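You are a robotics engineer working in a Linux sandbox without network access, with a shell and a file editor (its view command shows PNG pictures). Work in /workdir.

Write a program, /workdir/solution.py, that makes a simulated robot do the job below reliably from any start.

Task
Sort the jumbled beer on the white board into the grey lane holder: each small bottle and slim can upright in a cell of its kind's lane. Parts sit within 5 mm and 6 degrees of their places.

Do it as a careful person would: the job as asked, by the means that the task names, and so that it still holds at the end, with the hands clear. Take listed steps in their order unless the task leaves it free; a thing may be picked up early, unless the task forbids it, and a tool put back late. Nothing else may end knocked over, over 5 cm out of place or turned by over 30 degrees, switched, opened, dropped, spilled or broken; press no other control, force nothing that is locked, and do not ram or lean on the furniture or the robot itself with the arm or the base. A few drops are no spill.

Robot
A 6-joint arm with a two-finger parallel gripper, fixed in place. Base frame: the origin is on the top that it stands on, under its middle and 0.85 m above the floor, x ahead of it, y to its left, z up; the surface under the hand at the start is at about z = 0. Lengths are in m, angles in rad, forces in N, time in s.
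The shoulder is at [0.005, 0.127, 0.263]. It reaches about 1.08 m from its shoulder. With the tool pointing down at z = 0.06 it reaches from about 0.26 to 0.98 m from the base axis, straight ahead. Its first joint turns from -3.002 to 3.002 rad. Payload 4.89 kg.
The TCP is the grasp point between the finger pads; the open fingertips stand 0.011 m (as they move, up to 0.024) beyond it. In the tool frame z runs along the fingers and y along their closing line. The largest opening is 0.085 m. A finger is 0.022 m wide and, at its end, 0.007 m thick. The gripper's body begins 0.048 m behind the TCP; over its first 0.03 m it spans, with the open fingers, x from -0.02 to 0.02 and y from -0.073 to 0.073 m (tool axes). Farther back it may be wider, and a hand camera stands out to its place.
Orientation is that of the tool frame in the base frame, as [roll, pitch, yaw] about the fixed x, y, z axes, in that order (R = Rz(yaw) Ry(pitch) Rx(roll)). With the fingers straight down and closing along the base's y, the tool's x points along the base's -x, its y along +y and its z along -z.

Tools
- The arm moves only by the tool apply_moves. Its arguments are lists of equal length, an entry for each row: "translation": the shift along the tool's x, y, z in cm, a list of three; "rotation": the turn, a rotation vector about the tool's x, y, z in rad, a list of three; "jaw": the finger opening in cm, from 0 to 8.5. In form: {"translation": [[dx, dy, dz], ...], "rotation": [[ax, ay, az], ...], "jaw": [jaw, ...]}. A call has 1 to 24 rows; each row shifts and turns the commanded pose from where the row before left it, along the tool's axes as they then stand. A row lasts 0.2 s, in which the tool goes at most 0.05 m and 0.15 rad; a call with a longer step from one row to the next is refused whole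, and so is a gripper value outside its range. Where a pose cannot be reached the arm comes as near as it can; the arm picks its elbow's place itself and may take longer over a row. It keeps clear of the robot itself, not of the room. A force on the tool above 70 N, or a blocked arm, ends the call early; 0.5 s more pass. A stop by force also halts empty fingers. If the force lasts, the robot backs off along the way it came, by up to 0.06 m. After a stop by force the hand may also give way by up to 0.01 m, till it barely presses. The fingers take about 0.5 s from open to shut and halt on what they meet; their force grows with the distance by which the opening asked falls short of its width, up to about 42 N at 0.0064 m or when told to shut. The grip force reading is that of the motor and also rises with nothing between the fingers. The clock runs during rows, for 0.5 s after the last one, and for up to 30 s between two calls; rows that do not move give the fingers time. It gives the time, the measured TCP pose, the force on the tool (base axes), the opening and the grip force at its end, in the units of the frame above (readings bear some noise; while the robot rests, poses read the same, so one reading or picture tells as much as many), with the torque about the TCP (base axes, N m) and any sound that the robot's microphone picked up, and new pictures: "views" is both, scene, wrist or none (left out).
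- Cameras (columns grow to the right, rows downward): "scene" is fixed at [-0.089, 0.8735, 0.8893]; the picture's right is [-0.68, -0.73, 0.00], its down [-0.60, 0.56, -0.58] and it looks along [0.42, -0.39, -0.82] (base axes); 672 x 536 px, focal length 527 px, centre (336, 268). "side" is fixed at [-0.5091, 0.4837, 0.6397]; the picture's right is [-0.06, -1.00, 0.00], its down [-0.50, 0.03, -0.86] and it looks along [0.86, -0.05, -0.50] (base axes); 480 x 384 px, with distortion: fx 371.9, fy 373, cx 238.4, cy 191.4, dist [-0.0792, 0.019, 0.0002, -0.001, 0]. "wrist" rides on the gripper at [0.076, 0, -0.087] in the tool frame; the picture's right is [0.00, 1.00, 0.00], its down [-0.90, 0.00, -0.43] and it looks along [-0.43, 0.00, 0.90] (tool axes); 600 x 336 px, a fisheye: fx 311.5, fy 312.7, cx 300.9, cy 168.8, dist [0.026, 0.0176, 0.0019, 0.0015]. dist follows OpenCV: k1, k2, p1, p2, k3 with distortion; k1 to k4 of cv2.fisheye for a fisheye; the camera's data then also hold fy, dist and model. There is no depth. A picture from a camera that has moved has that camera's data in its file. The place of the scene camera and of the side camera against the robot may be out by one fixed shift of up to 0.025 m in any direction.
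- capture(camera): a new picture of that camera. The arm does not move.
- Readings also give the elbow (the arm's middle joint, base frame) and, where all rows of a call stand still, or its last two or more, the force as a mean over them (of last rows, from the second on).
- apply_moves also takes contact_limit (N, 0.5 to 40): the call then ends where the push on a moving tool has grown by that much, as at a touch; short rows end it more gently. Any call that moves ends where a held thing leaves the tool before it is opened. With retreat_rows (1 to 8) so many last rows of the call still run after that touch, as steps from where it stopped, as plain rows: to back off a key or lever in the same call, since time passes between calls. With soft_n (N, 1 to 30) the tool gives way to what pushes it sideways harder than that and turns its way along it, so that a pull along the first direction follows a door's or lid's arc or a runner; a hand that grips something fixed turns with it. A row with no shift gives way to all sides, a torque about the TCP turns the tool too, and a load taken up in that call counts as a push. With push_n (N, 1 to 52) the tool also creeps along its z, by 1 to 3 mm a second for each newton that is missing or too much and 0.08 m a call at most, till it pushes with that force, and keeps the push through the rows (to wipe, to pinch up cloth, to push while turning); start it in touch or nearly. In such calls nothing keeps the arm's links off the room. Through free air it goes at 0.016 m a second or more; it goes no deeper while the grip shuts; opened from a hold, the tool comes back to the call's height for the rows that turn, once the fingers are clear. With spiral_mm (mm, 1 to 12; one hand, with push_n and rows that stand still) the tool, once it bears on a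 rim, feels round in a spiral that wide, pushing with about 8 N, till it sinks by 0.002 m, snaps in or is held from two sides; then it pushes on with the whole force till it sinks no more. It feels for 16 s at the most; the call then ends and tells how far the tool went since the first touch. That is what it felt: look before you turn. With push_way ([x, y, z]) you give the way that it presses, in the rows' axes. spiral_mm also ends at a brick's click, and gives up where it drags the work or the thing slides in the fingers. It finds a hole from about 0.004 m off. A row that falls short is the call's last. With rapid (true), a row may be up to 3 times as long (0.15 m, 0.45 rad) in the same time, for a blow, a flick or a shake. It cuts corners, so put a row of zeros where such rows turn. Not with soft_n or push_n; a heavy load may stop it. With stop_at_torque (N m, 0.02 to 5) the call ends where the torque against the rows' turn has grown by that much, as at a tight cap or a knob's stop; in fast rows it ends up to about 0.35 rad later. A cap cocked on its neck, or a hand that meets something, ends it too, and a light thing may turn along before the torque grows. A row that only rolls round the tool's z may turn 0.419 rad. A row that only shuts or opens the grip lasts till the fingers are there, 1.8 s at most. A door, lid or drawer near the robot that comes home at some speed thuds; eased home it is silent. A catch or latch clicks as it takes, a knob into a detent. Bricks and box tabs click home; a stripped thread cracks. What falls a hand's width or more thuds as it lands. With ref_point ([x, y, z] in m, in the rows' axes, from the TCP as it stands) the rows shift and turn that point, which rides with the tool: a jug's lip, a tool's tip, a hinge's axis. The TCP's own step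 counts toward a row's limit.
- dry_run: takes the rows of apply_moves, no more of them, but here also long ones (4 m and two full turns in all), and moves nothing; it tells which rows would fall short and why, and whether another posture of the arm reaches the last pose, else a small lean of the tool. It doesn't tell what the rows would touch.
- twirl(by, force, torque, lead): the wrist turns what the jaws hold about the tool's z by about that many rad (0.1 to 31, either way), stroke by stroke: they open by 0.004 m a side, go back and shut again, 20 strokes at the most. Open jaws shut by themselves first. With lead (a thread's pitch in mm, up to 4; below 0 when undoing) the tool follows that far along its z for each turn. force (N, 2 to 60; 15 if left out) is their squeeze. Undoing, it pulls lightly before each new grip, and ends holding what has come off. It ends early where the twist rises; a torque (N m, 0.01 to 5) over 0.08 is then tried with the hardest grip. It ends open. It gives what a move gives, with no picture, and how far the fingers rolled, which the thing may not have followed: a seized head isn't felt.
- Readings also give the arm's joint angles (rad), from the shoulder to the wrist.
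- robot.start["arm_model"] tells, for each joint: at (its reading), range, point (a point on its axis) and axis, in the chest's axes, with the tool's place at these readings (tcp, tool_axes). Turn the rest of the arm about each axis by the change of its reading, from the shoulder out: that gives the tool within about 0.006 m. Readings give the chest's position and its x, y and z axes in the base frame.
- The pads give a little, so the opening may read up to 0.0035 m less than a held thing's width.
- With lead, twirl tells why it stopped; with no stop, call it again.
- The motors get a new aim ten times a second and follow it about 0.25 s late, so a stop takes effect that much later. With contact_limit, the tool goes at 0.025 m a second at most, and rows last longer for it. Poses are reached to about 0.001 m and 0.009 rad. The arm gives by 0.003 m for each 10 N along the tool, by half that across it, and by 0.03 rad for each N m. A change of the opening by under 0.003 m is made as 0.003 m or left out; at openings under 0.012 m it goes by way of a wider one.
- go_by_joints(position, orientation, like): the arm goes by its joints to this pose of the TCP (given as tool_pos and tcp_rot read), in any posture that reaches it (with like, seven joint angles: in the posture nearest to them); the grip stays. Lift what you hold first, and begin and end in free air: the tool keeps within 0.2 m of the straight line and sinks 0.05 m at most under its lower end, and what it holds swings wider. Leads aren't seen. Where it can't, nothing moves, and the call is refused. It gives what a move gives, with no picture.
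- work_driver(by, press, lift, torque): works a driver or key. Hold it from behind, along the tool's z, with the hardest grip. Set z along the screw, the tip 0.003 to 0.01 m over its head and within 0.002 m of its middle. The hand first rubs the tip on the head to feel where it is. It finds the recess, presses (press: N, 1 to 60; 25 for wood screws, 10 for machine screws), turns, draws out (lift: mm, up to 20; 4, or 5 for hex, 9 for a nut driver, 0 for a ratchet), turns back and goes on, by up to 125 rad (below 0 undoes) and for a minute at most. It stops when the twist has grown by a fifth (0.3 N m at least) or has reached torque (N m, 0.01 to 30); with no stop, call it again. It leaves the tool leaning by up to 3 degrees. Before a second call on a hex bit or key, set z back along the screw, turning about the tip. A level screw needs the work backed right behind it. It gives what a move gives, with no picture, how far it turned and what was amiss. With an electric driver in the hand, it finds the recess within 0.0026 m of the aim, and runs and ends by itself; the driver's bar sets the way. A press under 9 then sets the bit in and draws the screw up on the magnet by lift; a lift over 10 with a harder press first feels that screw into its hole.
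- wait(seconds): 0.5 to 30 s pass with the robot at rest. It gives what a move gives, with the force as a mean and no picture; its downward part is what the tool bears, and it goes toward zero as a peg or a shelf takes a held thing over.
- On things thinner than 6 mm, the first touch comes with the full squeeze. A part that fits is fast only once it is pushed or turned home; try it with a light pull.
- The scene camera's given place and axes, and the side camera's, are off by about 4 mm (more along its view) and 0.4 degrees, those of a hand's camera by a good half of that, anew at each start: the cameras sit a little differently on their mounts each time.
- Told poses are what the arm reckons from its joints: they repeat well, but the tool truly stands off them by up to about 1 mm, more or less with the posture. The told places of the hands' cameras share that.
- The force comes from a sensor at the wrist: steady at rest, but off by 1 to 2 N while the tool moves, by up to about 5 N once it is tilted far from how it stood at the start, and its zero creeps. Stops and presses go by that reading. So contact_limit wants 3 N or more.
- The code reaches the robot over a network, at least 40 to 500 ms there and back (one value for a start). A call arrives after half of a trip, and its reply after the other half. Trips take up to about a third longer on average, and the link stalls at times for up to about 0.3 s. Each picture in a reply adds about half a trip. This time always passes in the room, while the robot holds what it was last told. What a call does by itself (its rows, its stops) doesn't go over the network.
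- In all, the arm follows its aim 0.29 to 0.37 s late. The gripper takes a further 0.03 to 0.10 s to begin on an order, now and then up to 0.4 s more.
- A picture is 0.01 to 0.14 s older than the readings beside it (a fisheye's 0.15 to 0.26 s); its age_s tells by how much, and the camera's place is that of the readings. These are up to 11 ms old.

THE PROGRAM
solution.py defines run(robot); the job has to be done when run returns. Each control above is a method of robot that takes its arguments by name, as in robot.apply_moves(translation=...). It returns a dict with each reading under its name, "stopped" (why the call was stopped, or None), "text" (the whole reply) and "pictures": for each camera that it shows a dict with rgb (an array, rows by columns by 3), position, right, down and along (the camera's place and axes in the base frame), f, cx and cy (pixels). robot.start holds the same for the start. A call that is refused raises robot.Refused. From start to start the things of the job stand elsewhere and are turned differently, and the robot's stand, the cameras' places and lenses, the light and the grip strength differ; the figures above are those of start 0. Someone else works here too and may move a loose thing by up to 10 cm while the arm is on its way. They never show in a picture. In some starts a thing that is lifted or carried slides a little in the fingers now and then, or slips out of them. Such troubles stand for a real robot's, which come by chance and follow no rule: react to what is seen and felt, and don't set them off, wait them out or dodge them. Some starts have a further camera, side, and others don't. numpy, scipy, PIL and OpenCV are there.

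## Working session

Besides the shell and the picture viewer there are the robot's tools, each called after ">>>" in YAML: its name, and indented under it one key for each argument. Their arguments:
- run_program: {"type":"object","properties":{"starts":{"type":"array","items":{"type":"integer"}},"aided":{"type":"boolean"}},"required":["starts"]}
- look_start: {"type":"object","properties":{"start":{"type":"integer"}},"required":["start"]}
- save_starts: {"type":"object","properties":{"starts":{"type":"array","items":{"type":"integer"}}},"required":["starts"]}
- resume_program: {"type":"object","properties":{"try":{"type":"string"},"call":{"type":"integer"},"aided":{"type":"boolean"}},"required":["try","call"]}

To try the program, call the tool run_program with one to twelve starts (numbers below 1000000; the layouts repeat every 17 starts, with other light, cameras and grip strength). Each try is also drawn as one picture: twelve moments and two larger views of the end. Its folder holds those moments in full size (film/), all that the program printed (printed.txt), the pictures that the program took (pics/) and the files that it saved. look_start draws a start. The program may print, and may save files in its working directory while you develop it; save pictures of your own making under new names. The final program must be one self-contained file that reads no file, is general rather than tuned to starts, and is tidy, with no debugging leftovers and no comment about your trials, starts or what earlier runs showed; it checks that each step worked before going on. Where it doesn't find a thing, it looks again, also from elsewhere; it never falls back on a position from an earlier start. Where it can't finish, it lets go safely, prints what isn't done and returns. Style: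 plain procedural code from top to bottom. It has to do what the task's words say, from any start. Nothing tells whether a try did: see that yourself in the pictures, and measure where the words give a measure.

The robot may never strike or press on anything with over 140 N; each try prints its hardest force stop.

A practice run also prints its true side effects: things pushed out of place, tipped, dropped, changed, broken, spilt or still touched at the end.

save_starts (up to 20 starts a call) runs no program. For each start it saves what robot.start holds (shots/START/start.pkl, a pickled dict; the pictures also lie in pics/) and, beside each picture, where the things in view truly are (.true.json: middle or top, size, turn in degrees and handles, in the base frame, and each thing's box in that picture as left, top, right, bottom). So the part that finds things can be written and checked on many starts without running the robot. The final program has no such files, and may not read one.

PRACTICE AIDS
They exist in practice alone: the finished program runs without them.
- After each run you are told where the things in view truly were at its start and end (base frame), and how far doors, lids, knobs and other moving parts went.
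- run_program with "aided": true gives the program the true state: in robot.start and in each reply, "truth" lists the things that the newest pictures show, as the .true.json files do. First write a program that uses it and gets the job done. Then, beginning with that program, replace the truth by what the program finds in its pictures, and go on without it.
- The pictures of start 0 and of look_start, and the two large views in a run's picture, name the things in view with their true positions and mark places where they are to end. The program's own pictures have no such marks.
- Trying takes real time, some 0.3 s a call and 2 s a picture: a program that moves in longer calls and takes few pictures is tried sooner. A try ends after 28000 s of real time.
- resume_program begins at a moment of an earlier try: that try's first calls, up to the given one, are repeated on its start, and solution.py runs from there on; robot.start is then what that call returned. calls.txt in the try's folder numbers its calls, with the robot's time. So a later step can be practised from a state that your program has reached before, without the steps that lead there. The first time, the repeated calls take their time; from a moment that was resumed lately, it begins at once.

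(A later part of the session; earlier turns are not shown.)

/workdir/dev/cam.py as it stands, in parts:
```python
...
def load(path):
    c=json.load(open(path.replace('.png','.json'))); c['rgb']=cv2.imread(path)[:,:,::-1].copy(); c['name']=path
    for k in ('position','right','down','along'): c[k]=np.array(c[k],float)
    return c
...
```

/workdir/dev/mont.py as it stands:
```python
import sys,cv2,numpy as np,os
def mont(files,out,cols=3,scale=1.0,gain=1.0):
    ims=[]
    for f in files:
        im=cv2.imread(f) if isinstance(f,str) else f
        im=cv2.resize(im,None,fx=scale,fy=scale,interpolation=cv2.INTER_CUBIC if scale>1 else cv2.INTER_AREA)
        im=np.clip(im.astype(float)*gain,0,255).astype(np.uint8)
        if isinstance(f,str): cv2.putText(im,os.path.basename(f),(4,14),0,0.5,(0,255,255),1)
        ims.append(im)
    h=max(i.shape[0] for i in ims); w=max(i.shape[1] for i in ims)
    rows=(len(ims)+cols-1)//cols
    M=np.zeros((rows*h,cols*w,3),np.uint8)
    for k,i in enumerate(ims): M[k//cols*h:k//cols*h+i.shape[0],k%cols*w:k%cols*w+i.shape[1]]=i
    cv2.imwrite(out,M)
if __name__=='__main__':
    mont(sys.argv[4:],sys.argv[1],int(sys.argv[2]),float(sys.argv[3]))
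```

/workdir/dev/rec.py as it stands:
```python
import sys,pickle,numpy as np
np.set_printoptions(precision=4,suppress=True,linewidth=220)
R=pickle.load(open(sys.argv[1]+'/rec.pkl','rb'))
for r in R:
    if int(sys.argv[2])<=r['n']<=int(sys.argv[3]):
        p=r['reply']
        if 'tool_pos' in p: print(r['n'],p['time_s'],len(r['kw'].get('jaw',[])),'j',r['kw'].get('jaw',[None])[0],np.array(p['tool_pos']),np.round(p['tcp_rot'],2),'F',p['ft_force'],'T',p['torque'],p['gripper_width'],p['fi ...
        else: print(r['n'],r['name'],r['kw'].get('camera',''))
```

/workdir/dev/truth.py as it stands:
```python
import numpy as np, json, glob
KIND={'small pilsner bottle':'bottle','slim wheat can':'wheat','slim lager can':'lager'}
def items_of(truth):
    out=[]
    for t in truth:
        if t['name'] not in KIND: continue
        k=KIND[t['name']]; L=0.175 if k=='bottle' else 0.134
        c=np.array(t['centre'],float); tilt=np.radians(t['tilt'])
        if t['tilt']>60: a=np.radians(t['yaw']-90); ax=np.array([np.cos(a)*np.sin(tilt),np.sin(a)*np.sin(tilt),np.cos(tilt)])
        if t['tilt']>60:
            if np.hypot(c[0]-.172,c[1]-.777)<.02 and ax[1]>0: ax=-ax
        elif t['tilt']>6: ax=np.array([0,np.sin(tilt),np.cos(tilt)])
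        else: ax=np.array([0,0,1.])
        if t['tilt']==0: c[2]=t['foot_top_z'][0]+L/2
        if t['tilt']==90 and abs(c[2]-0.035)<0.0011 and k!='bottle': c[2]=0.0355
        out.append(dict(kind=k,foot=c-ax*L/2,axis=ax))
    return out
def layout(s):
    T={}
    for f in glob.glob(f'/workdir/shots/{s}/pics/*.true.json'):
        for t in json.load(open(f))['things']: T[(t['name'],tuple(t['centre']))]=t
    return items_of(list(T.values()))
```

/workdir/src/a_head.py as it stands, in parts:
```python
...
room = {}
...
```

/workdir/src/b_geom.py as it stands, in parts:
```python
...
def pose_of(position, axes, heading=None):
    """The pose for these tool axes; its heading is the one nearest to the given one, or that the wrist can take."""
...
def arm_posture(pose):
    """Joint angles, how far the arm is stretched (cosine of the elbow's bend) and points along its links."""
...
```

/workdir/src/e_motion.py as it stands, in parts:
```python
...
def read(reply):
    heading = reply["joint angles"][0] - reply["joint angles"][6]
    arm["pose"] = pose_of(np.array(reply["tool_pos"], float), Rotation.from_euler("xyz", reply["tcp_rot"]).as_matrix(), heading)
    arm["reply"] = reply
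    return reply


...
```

View /tmp/m.png

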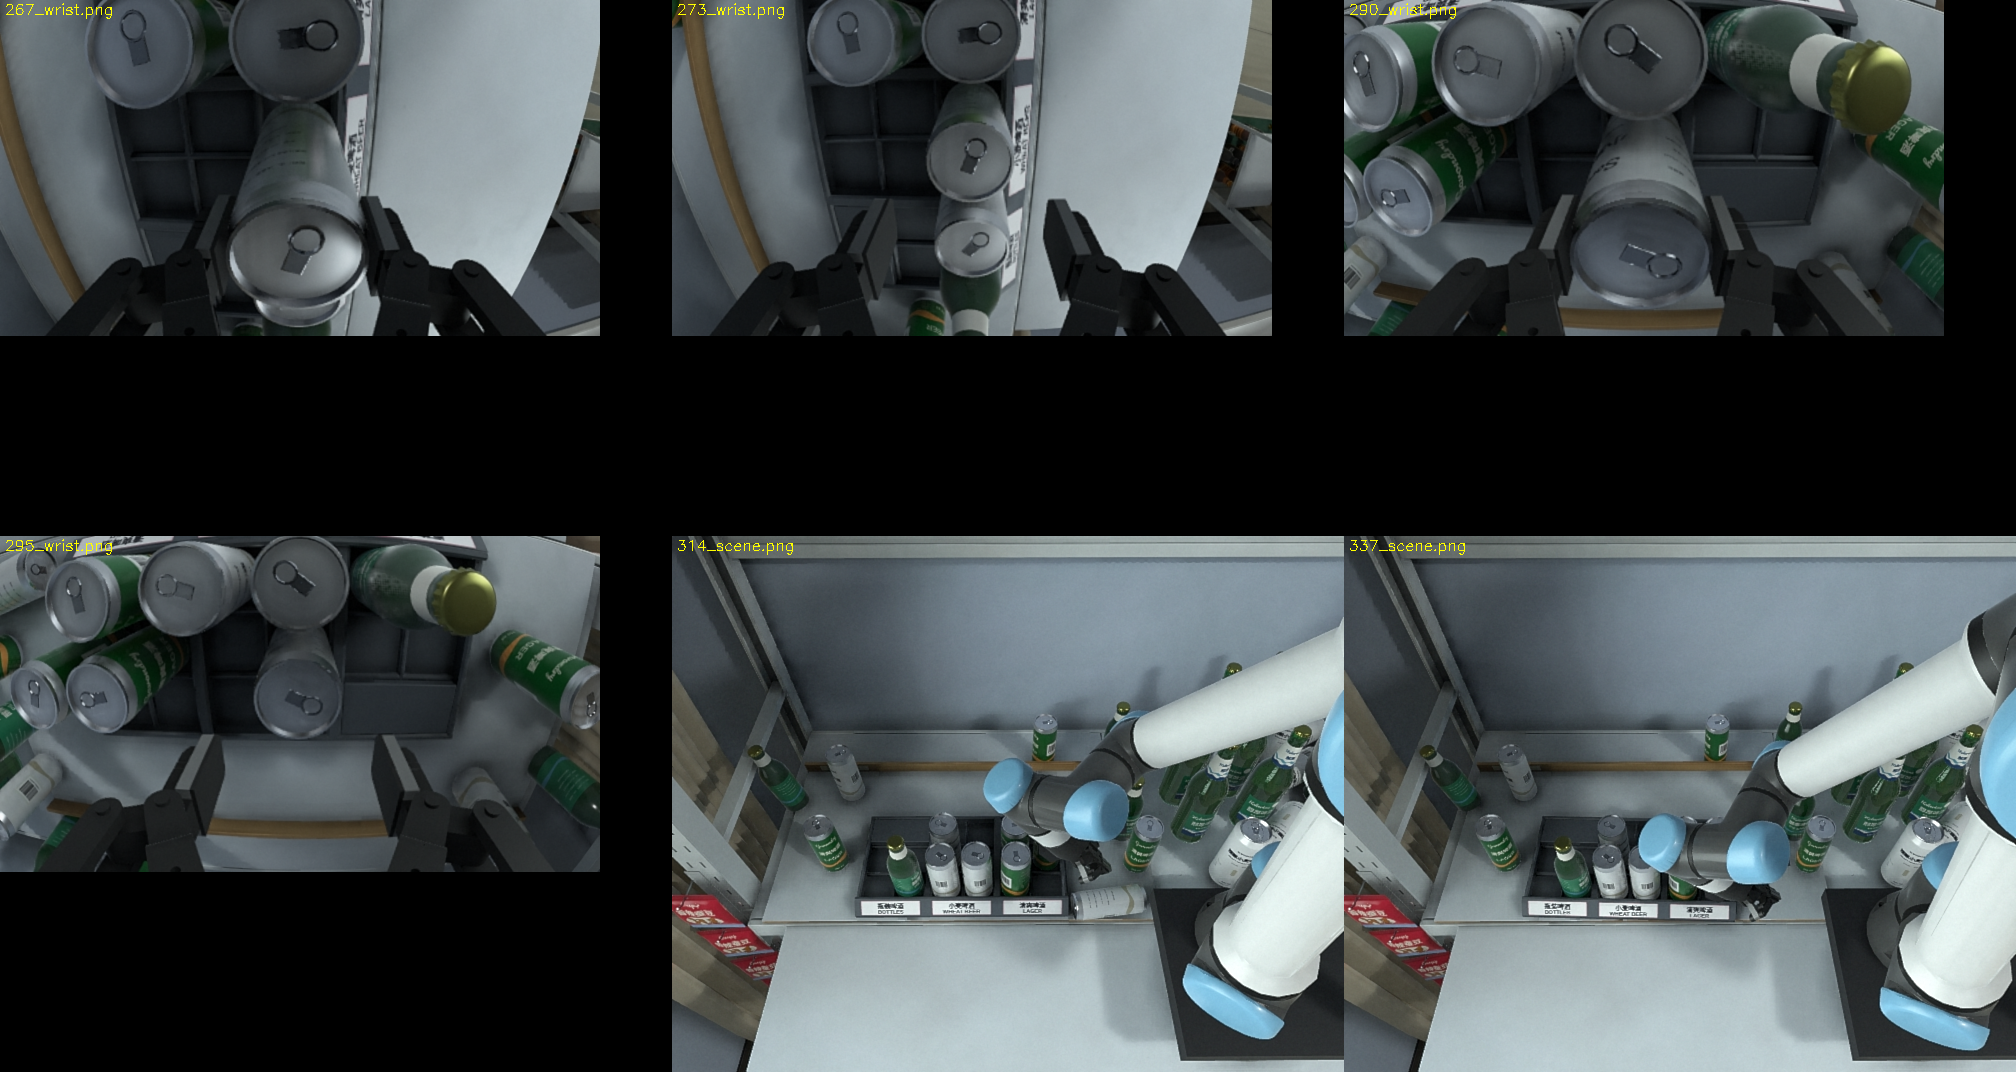

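```bash
cd /workdir && python3 dev/rec.py runs/009_start7 298 310 | cut -c1-150; grep "PLAN wheat \[0.545" runs/009_start5/log.txt | cut -c1-150; python3 - <<'E'
exec(open('/workdir/dev/plansim.py').read().split("if __name__")[0])
import pickle
room.update(origin=np.array([0.2615,0.476,0]),turn=np.eye(3),shunned=[])
rows=[]
for run in ('008_start0','009_start3','009_start5','009_start7','009_start10'):
    for r in pickle.load(open(f'runs/{run}/rec.pkl','rb')):
        p=r['reply']
        if 'tool_pos' in p:
            pose=pose_of(np.array(p['tool_pos']),Rotation.from_euler('xyz',p['tcp_rot']).as_matrix())
            L=arm_posture(pose)[2]; rows.append((L[5][0],run,r['n'],L[5],L[1],[k for k in p if 'leant' in k]))
rows.sort(key=lambda r:-r[0])
for r in rows[:22]: print(r[1:])
E
python3 dev/mont.py /tmp/m.png 3 1.0 shots/7/pics/*side.png shots/7/pics/*scene.png shots/3/pics/*scene.png shots/5/pics/*side.png shots/9/pics/*scene.png shots/12/pics/*scene.png
```

```text
298 544.5 19 j 8.5 [0.5473 0.6962 0.2181] [ 3.14 -0.    2.36] F [-0.1, 0.4, 0.7] T [-0.07, -0.01, 0.02] 0.0853 0.0 [0.8  0.96 0.73 1.7 ]  
299 dry_run 
300 capture wrist
301 546.0 3 j 5.5 [0.5471 0.6964 0.2166] [-3.14  0.    2.36] F [0.6, 0.7, 0.2] T [-0.13, 0.09, 0.02] 0.0552 0.1 [0.8  0.97 0.72 1.68]  
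302 capture wrist
303 547.4 3 j 5.5 [0.5473 0.6965 0.2083] [-3.14  0.    2.36] F [0.0, 0.7, 0.4] T [-0.13, -0.01, 0.02] 0.0552 0.0 [0.8  0.97 0.73 1.7 ]  
304 549.7 8 j 5.5 [0.5483 0.6957 0.1712] [-3.14  0.    2.36] F [0.6, 0.0, 0.4] T [-0.02, 0.09, 0.01] 0.0552 0.0 [0.8  0.99 0.78 1.78]  
305 capture wrist
306 551.7 4 j 0 [0.5483 0.6956 0.1715] [-3.14  0.    2.35] F [0.1, 0.2, 0.7] T [-0.07, 0.03, 0.03] 0.0292 29.2 [0.8  1.   0.78 1.78]  
307 554.4 10 j 0 [0.5464 0.6965 0.2212] [-3.14  0.    2.36] F [0.1, 0.4, -4.6] T [-0.07, 0.02, 0.0] 0.0292 30.0 [0.8  0.97 0.71 1.67]  
308 capture wrist
309 559.0 19 j 0 [0.3219 0.6564 0.2567] [3.14 0.   2.35] F [0.8, 0.8, -4.4] T [-0.13, 0.11, 0.0] 0.0292 29.9 [1.   0.55 1.35 1.9 ]  
310 561.2 7 j 0 [0.2618 0.6412 0.2219] [3.14 0.   2.35] F [0.4, 0.3, -3.9] T [-0.06, 0.06, 0.0] 0.0292 29.2 [1.06 0.51 1.52 2.02]  
651.5 PLAN wheat [0.545 0.729 0.067] g [ 0.545   0.729   0.1222  0.      0.     -0.1   ] -> [ 0.3255  0.5075  0.1352  0.      0.     -0.1   ] 0.5 # 36
('009_start7', 108, array([0.57 , 0.392, 0.376]), array([0.504, 0.501, 0.276]), [])
('009_start7', 112, array([0.57 , 0.392, 0.376]), array([0.504, 0.501, 0.276]), [])
('009_start7', 103, array([0.57 , 0.393, 0.254]), array([0.504, 0.502, 0.154]), [])
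('009_start7', 304, array([0.57 , 0.536, 0.413]), array([0.549, 0.696, 0.413]), ['the forearm leant on something, up to 28 N'])
('009_start7', 306, array([0.57 , 0.536, 0.414]), array([0.549, 0.696, 0.414]), [])
('009_start7', 106, array([0.57 , 0.393, 0.212]), array([0.503, 0.502, 0.112]), [])
('009_start7', 107, array([0.57 , 0.393, 0.212]), array([0.503, 0.502, 0.112]), [])
('009_start7', 105, array([0.57 , 0.392, 0.227]), array([0.504, 0.501, 0.127]), [])
('009_start7', 307, array([0.569, 0.537, 0.464]), array([0.547, 0.697, 0.463]), ['the forearm leant on something, up to 45 N'])
('009_start7', 303, array([0.569, 0.536, 0.45 ]), array([0.547, 0.697, 0.45 ]), ['the forearm leant on something, up to 17 N'])
('009_start7', 301, array([0.569, 0.537, 0.459]), array([0.547, 0.697, 0.459]), ['the forearm leant on something, up to 16 N'])
('009_start7', 298, array([0.568, 0.535, 0.46 ]), array([0.547, 0.695, 0.46 ]), [])
('009_start7', 114, array([0.554, 0.354, 0.442]), array([0.522, 0.486, 0.355]), [])
('009_start5', 369, array([0.552, 0.572, 0.357]), array([0.522, 0.731, 0.363]), [])
('009_start5', 371, array([0.551, 0.572, 0.357]), array([0.522, 0.731, 0.364]), [])
('009_start5', 372, array([0.551, 0.572, 0.407]), array([0.522, 0.731, 0.413]), [])
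('009_start5', 366, array([0.551, 0.57 , 0.402]), array([0.521, 0.729, 0.409]), [])
('009_start5', 363, array([0.55 , 0.57 , 0.452]), array([0.521, 0.728, 0.459]), [])
('009_start5', 368, array([0.55 , 0.57 , 0.392]), array([0.521, 0.729, 0.398]), [])
('008_start0', 207, array([0.522, 0.478, 0.445]), array([0.502, 0.637, 0.459]), [])
('009_start5', 167, array([0.521, 0.472, 0.253]), array([0.441, 0.571, 0.154]), [])
('009_start5', 170, array([0.521, 0.471, 0.212]), array([0.441, 0.57 , 0.113]), [])
```

View /tmp/m.png

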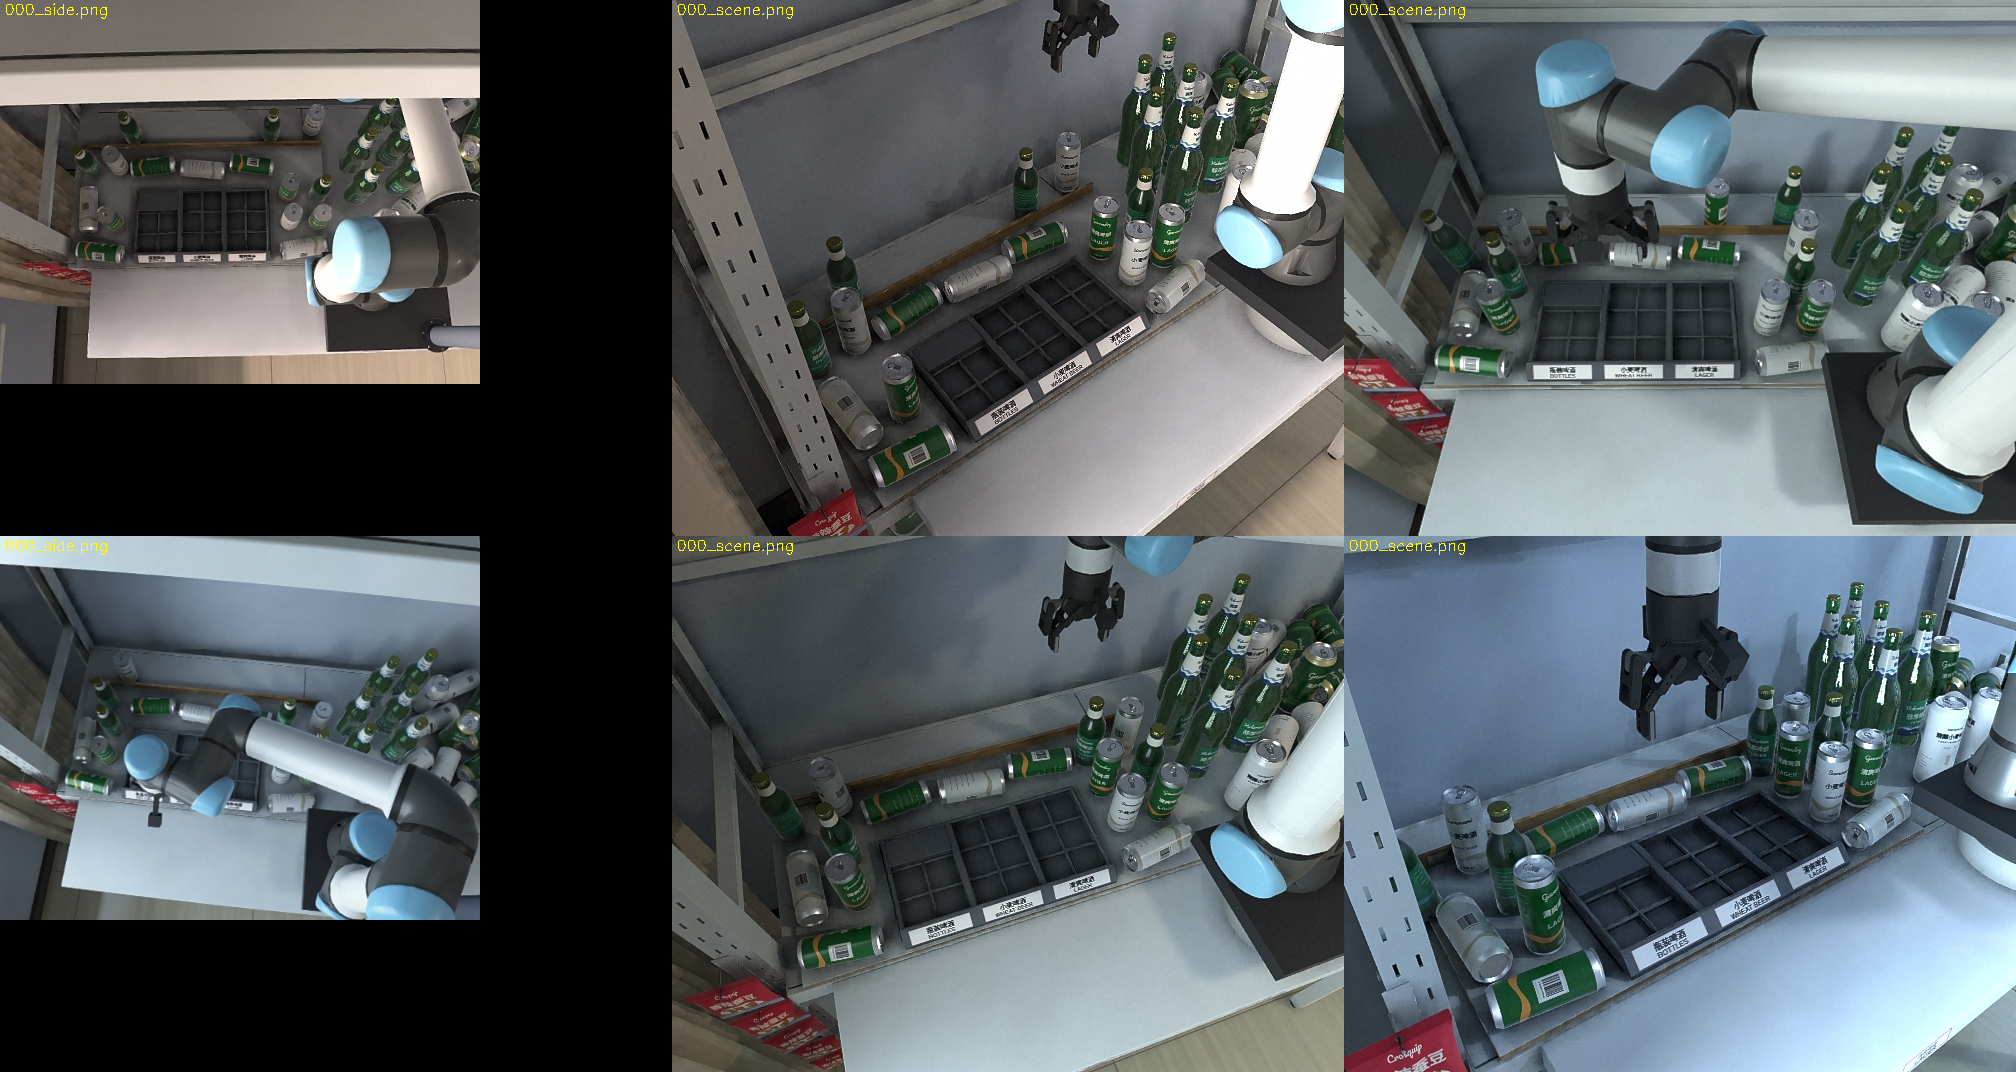

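```bash
cd /workdir && ls -la . src dev runs && wc -l src/* dev/*.py && cat src/a_head.py src/b_geom.py
```

```text
.:
total 72
drwxr-xr-x  8 agent agent  4096 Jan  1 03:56 .
drwxr-xr-x 22 root  root   4096 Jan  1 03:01 ..
drwxr-xr-x  2 agent agent  4096 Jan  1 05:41 dev
-rw-r--r--  1 agent agent     0 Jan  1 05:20 log.txt
drwxr-xr-x  2 agent agent  4096 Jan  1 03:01 pics
drwxr-xr-x 24 agent agent  4096 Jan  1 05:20 runs
drwxr-xr-x 19 agent agent  4096 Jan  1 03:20 shots
-rw-r--r--  1 agent agent 38952 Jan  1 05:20 solution.py
drwxr-xr-x  2 agent agent  4096 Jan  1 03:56 src
drwxr-xr-x  3 agent agent  4096 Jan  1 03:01 start0

dev:
total 60
drwxr-xr-x 2 agent agent 4096 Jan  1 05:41 .
drwxr-xr-x 8 agent agent 4096 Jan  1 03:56 ..
-rw-r--r-- 1 agent agent 4373 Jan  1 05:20 aided.py
-rw-r--r-- 1 agent agent 1041 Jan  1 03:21 basic.py
-rw-r--r-- 1 agent agent  236 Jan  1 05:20 build_aided.sh
-rw-r--r-- 1 agent agent 2263 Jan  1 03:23 cam.py
-rw-r--r-- 1 agent agent  614 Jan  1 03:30 kin.py
-rw-r--r-- 1 agent agent  176 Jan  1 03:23 m14.npy
-rw-r--r-- 1 agent agent  810 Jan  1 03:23 mont.py
-rw-r--r-- 1 agent agent  673 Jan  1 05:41 odd.py
-rw-r--r-- 1 agent agent 1728 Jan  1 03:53 plansim.py
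-rw-r--r-- 1 agent agent  606 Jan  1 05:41 rec.py
-rw-r--r-- 1 agent agent 1080 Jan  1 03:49 truth.py
-rw-r--r-- 1 agent agent 1536 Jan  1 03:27 wire.py

runs:
total 96
drwxr-xr-x 24 agent agent 4096 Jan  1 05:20 .
drwxr-xr-x  8 agent agent 4096 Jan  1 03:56 ..
drwxr-xr-x  3 agent agent 4096 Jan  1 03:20 002_start1
drwxr-xr-x  4 agent agent 4096 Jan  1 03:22 003_start14
drwxr-xr-x  4 agent agent 4096 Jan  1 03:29 004_start14
drwxr-xr-x  4 agent agent 4096 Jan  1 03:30 005_start14
drwxr-xr-x  4 agent agent 4096 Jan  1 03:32 006_start14
drwxr-xr-x  4 agent agent 4096 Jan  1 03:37 007_start0
drwxr-xr-x  4 agent agent 4096 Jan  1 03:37 007_start1
drwxr-xr-x  4 agent agent 4096 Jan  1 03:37 007_start10
drwxr-xr-x  4 agent agent 4096 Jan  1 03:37 007_start11
drwxr-xr-x  4 agent agent 4096 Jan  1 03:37 007_start2
drwxr-xr-x  4 agent agent 4096 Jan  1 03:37 007_start3
drwxr-xr-x  4 agent agent 4096 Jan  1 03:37 007_start4
drwxr-xr-x  4 agent agent 4096 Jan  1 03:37 007_start5
drwxr-xr-x  4 agent agent 4096 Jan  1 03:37 007_start6
drwxr-xr-x  4 agent agent 4096 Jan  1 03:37 007_start7
drwxr-xr-x  4 agent agent 4096 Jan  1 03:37 007_start8
drwxr-xr-x  4 agent agent 4096 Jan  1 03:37 007_start9
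drwxr-xr-x  4 agent agent 4096 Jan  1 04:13 008_start0
drwxr-xr-x  4 agent agent 4096 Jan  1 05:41 009_start10
drwxr-xr-x  4 agent agent 4096 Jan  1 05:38 009_start3
drwxr-xr-x  4 agent agent 4096 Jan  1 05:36 009_start5
drwxr-xr-x  4 agent agent 4096 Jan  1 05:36 009_start7

src:
total 44
drwxr-xr-x 2 agent agent  4096 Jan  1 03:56 .
drwxr-xr-x 8 agent agent  4096 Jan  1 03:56 ..
-rw-r--r-- 1 agent agent  2202 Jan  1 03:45 a_head.py
-rw-r--r-- 1 agent agent 11990 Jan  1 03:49 b_geom.py
-rw-r--r-- 1 agent agent 12007 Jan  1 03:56 c_plan.py
-rw-r--r-- 1 agent agent  3992 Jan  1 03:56 e_motion.py
-rw-r--r-- 1 agent agent  3548 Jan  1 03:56 f_job.py
   53 src/a_head.py
  260 src/b_geom.py
  215 src/c_plan.py
  105 src/e_motion.py
   84 src/f_job.py
   78 dev/aided.py
   20 dev/basic.py
   45 dev/cam.py
   10 dev/kin.py
   16 dev/mont.py
   14 dev/odd.py
   22 dev/plansim.py
    8 dev/rec.py
   22 dev/truth.py
   27 dev/wire.py
  979 total
"""Sorts the small bottles and slim cans on the board into the cells of the lane holder.

A pose is [x, y, z, heading, roll, pitch] of the TCP; zero angles point the fingers straight down.
An item is a dict with its kind, the middle of its foot and the unit vector from foot to top.
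"""
import re

import cv2
import numpy as np
from scipy.ndimage import gaussian_filter1d, maximum_filter
from scipy.optimize import least_squares
from scipy.sparse import coo_matrix
from scipy.sparse.csgraph import dijkstra
from scipy.spatial import cKDTree
from scipy.spatial.transform import Rotation

UP = np.array([0.0, 0.0, 1.0])
OPEN = 0.085

# The things to be sorted.
LENGTH = {"bottle": 0.175, "wheat": 0.134, "lager": 0.134}
RADIUS = {"bottle": 0.0275, "wheat": 0.0265, "lager": 0.0265}
CAP_RADIUS = 0.0145

# The holder and the rack, measured from the middle of the holder (x to the back, y to the left).
LANES = {"lager": -0.134, "wheat": 0.0, "bottle": 0.1335}
CELLS = [(kind, x, y + side) for kind, y in LANES.items() for x in (-0.064, 0.0, 0.064)
         for side in (-0.0315, 0.0315) if kind != "bottle" or x < 0.03]
BOARD_Z, CELL_Z, DIVIDER_Z = 0.009, 0.013, 0.0205
BOARD = (-0.1265, 0.25, -0.391, 0.386)
HOLDER = (-0.1215, 0.1035, -0.204, 0.204)
STORE = (-0.40, 0.37, -0.43, 0.42)
RACK = np.array([
    [-0.60, 0.40, -1.20, 0.42, -0.10, 0.0],          # shelf and table
    [*BOARD, -0.10, BOARD_Z],
    [*HOLDER, -0.10, 0.034],
    [-0.1215, -0.098, -0.204, 0.204, -0.10, 0.05],   # label rail
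    [0.2435, 0.2565, -0.391, 0.386, -0.10, 0.03],    # batten
    [0.3735, 1.00, -1.20, 1.00, -0.10, 1.50],        # back wall
    [-0.04, 0.40, 0.416, 0.448, 0.134, 0.158],       # cross bar
    [-0.1265, -0.04, 0.409, 0.50, -0.10, 1.50],      # upright
    [-0.28, -0.1265, 0.385, 0.60, -0.10, 0.60],      # snack bags
    [0.04, 0.40, -1.20, -0.436, -0.10, 0.31],        # tall stock bottles
    [-0.13, 0.04, -1.20, -0.49, -0.10, 0.18],        # big stock cans
])
STAND = np.array([[-0.125, 0.155, -0.125, 0.125, -0.10, 0.10], [-0.015, 0.135, -0.075, 0.075, 0.0, 0.34]])
SHOULDER = np.array([0.06, 0.0, 0.263])

# What is known so far about the room, the arm and the hand camera.
room = {}
arm = {}


# ---------------------------------------------------------------- geometry

def unit(v):
    return v / (np.linalg.norm(v, axis=-1, keepdims=True) + 1e-12)


def to_base(points):
    return np.asarray(points, float) @ room["turn"].T + room["origin"]


def to_rack(points):
    return (np.asarray(points, float) - room["origin"]) @ room["turn"]


def within(box, q, margin=0.0):
    x, y = q[..., 0], q[..., 1]
    return (x > box[0] - margin) & (x < box[1] + margin) & (y > box[2] - margin) & (y < box[3] + margin)


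def grid(box, step):
    xs, ys = np.arange(box[0], box[1], step), np.arange(box[2], box[3], step)
    return np.stack(np.broadcast_arrays(xs[:, None], ys[None], 0.0), -1)


def floor_under(points):
    q = to_rack(points)
    return room["origin"][2] + np.where(within(HOLDER, q), CELL_Z, np.where(within(BOARD, q), BOARD_Z, 0.0))


def cell_foot(index):
    return to_base([*CELLS[index][1:], CELL_Z])


def along(item, share):
    return item["foot"] + share * LENGTH[item["kind"]] * item["axis"]


def lean(item):
    return float(np.arccos(np.clip(item["axis"][2], -1, 1)))


def cell_of(item):
    """The cell that the item stands in, or None."""
    for index in range(len(CELLS)):
        off = item["foot"] - cell_foot(index)
        if np.hypot(off[0], off[1]) < 0.0055 and abs(off[2]) < 0.004 and lean(item) < 0.07:
            return index
    return None


def is_sorted(item):
    index = cell_of(item)
    return index is not None and CELLS[index][0] == item["kind"]


def axes_of(pose):
    return Rotation.from_euler("ZXY", pose[..., 3:] + [0, 0, np.pi]).as_matrix()


def pose_of(position, axes, heading=None):
    """The pose for these tool axes; its heading is the one nearest to the given one, or that the wrist can take."""
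    pose = np.concatenate([position, Rotation.from_matrix(axes * [-1, 1, -1]).as_euler("ZXY")], -1)
    if heading is None:
        joints = arm_posture(pose)[0]
        heading = joints[..., 0] - joints[..., 5]
    pose[..., 3] += 2 * np.pi * np.round((heading - pose[..., 3]) / (2 * np.pi))
    return pose


def shifted(pose, shift):
    return pose + np.concatenate([shift, np.zeros_like(shift)], -1)


def arm_posture(pose):
    """Joint angles, how far the arm is stretched (cosine of the elbow's bend) and points along its links."""
    axes = axes_of(pose)
    tool = axes[..., 2]
    wrist = pose[..., :3] - 0.2421 * tool - SHOULDER
    span = np.maximum(np.hypot(wrist[..., 0], wrist[..., 1]), 0.135)
    q1 = np.arctan2(wrist[..., 1], wrist[..., 0]) - np.arcsin(0.134 / span)
    out = np.stack([np.cos(q1), np.sin(q1), 0 * q1], -1)
    side = np.cross(UP, out)
    q5 = np.arccos(np.clip((tool * side).sum(-1), -1, 1))
    swing = np.arctan2(-(tool * out).sum(-1), -tool[..., 2])
    link = np.cos(swing)[..., None] * out - np.sin(swing)[..., None] * UP
    knee = wrist - 0.1 * link
    far, high = (knee * out).sum(-1), knee[..., 2]
    stretch = (far ** 2 + high ** 2 - 0.425 ** 2 - 0.392 ** 2) / (2 * 0.425 * 0.392)
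    q3 = np.arccos(np.clip(stretch, -1, 1))
    q2 = np.arctan2(far, high) - np.arctan2(0.392 * np.sin(q3), 0.425 + 0.392 * np.cos(q3))
    q6 = np.arctan2((axes[..., 0] * np.cross(link, tool)).sum(-1), -(axes[..., 0] * link).sum(-1))
    elbow = 0.425 * (np.sin(q2)[..., None] * out + np.cos(q2)[..., None] * UP)
    forearm_end = knee - 0.127 * side
    points = [wrist + 0.04 * tool, wrist, knee + 0.05 * link, knee, knee - 0.06 * side, forearm_end]
    points += [forearm_end + share * (elbow - forearm_end) for share in (0.17, 0.34, 0.5)]
    return np.stack([q1, q2, q3, q2 + q3 - swing, q5, q6], -1), stretch, np.stack(points, -2) + SHOULDER


def in_reach(poses):
    """Whether the arm takes these poses within its joints' ranges and clear of itself."""
    joints, stretch, _ = arm_posture(poses)
    q1, q2, q3, q4, q5, q6 = joints.T
    least_q2 = np.interp(q1, [0.35, 0.45, 0.55, 0.65, 0.85, 1.2, 1.45, 1.75],
                         [-0.85, -0.70, -0.40, -0.33, -0.27, -0.25, -0.17, -0.04])
    fine = (stretch < 0.9) & (q3 < 2.75) & (q2 > least_q2) & (q4 < 3.85) & (q4 > 0.0) & (np.abs(q5 - np.pi / 2) < 1.1)
    fine &= (np.abs(q6) < 2.98) & (np.abs(q1 - q6 - poses[:, 3]) < 2.0)
    for pose in room["shunned"]:
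        fine &= np.abs((poses - pose) / [0.03, 0.03, 0.03, 0.4, 0.2, 0.1]).max(1) > 1
    return fine


def hand_balls(width):
    """Balls (x, y, z, radius in the tool frame) that cover the hand at this opening."""
    half = width / 2
    ahead = np.sqrt(0.0575 ** 2 - (half - 0.0057) ** 2) - 0.044
    finger = [(x, half + 0.004, ahead + z, 0.004) for x in (-0.0075, 0.0075) for z in (0.0075, -0.002, -0.011, -0.02)]
    for side in (-1, 1):
        finger += [(side * 0.006, half + 0.011, ahead - 0.024, 0.006), (side * 0.006, half + 0.0255, ahead - 0.04, 0.0085),
                   (side * 0.013, half + 0.0075, ahead - 0.0335, 0.007), (side * 0.012, half / 2 + 0.01, ahead / 2 - 0.0555, 0.008)]
    finger += [(0, half + 0.018, -0.06, 0.015), (0, 0.053, -0.08, 0.018), (0, 0.028, -0.068, 0.02), (0, 0.02, -0.095, 0.032)]
    body = [(0, 0, -0.068, 0.02), (0, 0, -0.118, 0.04), (0, 0, -0.145, 0.041), (0, 0, -0.175, 0.043),
            (-0.04, 0, -0.125, 0.02), (0.08, 0, -0.097, 0.028), (0.05, 0, -0.115, 0.022)]
    return np.concatenate([finger, np.array(finger) * [1, -1, 1, 1], body])


def carried(item, pose):
    """The item as seen from the tool at this pose."""
    axes = axes_of(pose)
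    return dict(item, foot=(item["foot"] - pose[:3]) @ axes, axis=item["axis"] @ axes)


def placed(load, pose):
    axes = axes_of(pose)
    return dict(load, foot=pose[:3] + axes @ load["foot"], axis=axes @ load["axis"])


def cross_axes(axis):
    first = unit(np.cross(axis, UP if abs(axis[2]) < 0.7 else [0.0, 1.0, 0.0]))
    return first, np.cross(axis, first)


def item_balls(item):
    radius, length = RADIUS[item["kind"]], LENGTH[item["kind"]]
    first, second = cross_axes(item["axis"])
    rim = [(radius - 0.007) * (np.cos(t) * first + np.sin(t) * second) for t in np.arange(6) * np.pi / 3]
    balls = [(*(item["foot"] + h * item["axis"]), radius) for h in np.linspace(0.026, 0.108, 6)]
    balls += [(*(item["foot"] + 0.007 * item["axis"] + out), 0.007) for out in rim]
    if item["kind"] == "bottle":
        balls += [(*(item["foot"] + h * item["axis"]), 0.016) for h in (0.14, 0.162)]
    else:
        balls += [(*(item["foot"] + (length - 0.007) * item["axis"] + out), 0.007) for out in rim]
    return np.array(balls)


def box_distance(points, boxes):
    nearest = np.full(points.shape[:-1], 1.0, np.float32)
    for box in boxes.astype(np.float32):
        x, y, z = (np.maximum(box[2 * i] - points[..., i], points[..., i] - box[2 * i + 1]) for i in range(3))
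        outside = np.sqrt(np.maximum(x, 0) ** 2 + np.maximum(y, 0) ** 2 + np.maximum(z, 0) ** 2)
        nearest = np.minimum(nearest, outside + np.minimum(np.maximum(np.maximum(x, y), z), 0))
    return nearest


def item_distance(points, item):
    offset = points - item["foot"].astype(np.float32)
    height = offset @ item["axis"].astype(np.float32)
    out = np.sqrt(np.maximum(np.einsum("...i,...i", offset, offset) - height ** 2, 0))
    parts = [(0.132, RADIUS["bottle"]), (0.175, 0.016)] if item["kind"] == "bottle" else [(0.134, RADIUS[item["kind"]])]
    nearest = 1.0
    for top, radius in parts:
        a, b = out - radius, np.maximum(-height, height - top)
        nearest = np.minimum(nearest, np.hypot(np.maximum(a, 0), np.maximum(b, 0)) + np.minimum(np.maximum(a, b), 0))
    return nearest


def clearance(poses, balls, items, boxes=RACK):
    """For each pose the least distance of the balls and the arm from the items and the rack; -1 where out of reach."""
    least = np.full(len(poses), -1.0)
    fine = in_reach(poses)
    if fine.any():
        poses = poses[fine]
        links = arm_posture(poses)[2]
        centres = poses[:, None, :3] + balls[:, :3] @ axes_of(poses).transpose(0, 2, 1)
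        centres = np.concatenate([centres, links], 1).astype(np.float32)
        gap = np.minimum(box_distance(to_rack(centres).astype(np.float32), boxes), box_distance(centres, STAND))
        for item in items:
            near = np.linalg.norm(centres - along(item, 0.5).astype(np.float32), axis=-1) < 0.18
            gap[near] = np.minimum(gap[near], item_distance(centres[near], item))
        least[fine] = (gap - np.append(balls[:, 3], np.full(links.shape[1], 0.05))).min(1)
    return least


def line(start, end, step=0.012):
    count = int(max(np.linalg.norm((end - start)[:3]) / step, np.linalg.norm((end - start)[3:]) / (6 * step))) + 2
    return np.linspace(start, end, count)


def lowest(poses, balls):
    return poses[:, 2] + (axes_of(poses)[:, 2] @ balls[:, :3].T - balls[:, 3]).min(1)


def find_route(start, goal, balls, items, levels, boxes=RACK):
    """Corner poses of a free way from start to goal that keeps the lowest point as low as the levels allow, or None."""
    spots = to_base(grid((-0.36, 0.36, -0.39, 0.40), 0.03)).reshape(-1, 3)[:, :2]
    detour = np.linalg.norm(spots - start[:2], axis=1) + np.linalg.norm(spots - goal[:2], axis=1)
    spots = np.concatenate([[start[:2], goal[:2]], spots[detour < np.linalg.norm(goal[:2] - start[:2]) + 0.3]])
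    behind, ahead = np.linalg.norm(spots - start[:2], axis=1), np.linalg.norm(spots - goal[:2], axis=1)
    share = np.append([0, 1], behind[2:] / (behind[2:] + ahead[2:] + 1e-9))
    flat = np.column_stack([spots, 0 * share, start[3:] + share[:, None] * (goal - start)[3:]])
    flat[:, 2] -= lowest(flat, balls)
    nodes = np.concatenate([shifted(flat, (level + room["origin"][2]) * UP) for level in levels] + [[start, goal]])
    first, last = len(nodes) - 2, len(nodes) - 1

    def effort(poses, gaps):
        aloft = np.maximum(lowest(poses, balls) - levels[0], 0)
        return 1 + 25 * aloft + 150 * np.maximum(0.03 - gaps, 0) + 2 * ~within((-0.1, 0.33, -0.36, 0.33), to_rack(poses[:, :3]))

    def spread(a, b):
        return np.linalg.norm((a - b)[..., :3], axis=-1) + 0.02 * np.linalg.norm((a - b)[..., 3:], axis=-1) + 1e-4

    gaps = clearance(nodes, balls, items, boxes)
    index = np.arange(len(nodes))
    column = (index % len(flat) < 2) | (index >= first)
    usable = (gaps > np.where(column, min(0.004, gaps[first] - 0.001, gaps[last] - 0.001), 0.014)) & (gaps > -1)
    places = np.column_stack([nodes[:first, :2], index[:first] // len(flat) * 0.03])
    pairs = cKDTree(places).query_pairs(0.044, output_type="ndarray")
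    ends = [(first + end, level * len(flat) + end) for end in (0, 1) for level in range(len(levels))]
    pairs = np.concatenate([pairs, ends, [(first, last)]])
    pairs = pairs[usable[pairs].all(1)]
    rate = effort(nodes, gaps)
    costs = spread(nodes[pairs[:, 0]], nodes[pairs[:, 1]]) * rate[pairs].mean(1)
    costs[pairs.min(1) >= first] *= 3
    for _ in range(60):
        graph = coo_matrix((costs, pairs.T), (len(nodes),) * 2)
        total, before = dijkstra(graph, directed=False, indices=first, return_predecessors=True)
        if not np.isfinite(total[last]):
            return None
        chain = [last]
        while chain[0] != first:
            chain.insert(0, before[chain[0]])
        corners, at = [start], 0
        while at < len(chain) - 1:
            for to in range(len(chain) - 1, at, -1):
                poses = line(nodes[chain[at]], nodes[chain[to]])
                seen = clearance(poses, balls, items, boxes)
                cost = spread(poses[0], poses[-1]) * effort(poses, seen).mean()
                if (seen.min() > min(0.02, gaps[chain[at:to + 1]].min() - 0.002)
                        and (to == at + 1 or cost < total[chain[to]] - total[chain[at]] + 0.03)):
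                    break
            else:
                break
            corners.append(nodes[chain[to]])
            at = to
        if at == len(chain) - 1:
            return corners
        keep = ~np.isin(pairs, chain[at:at + 2]).all(1)
        pairs, costs = pairs[keep], costs[keep]
    return None
```

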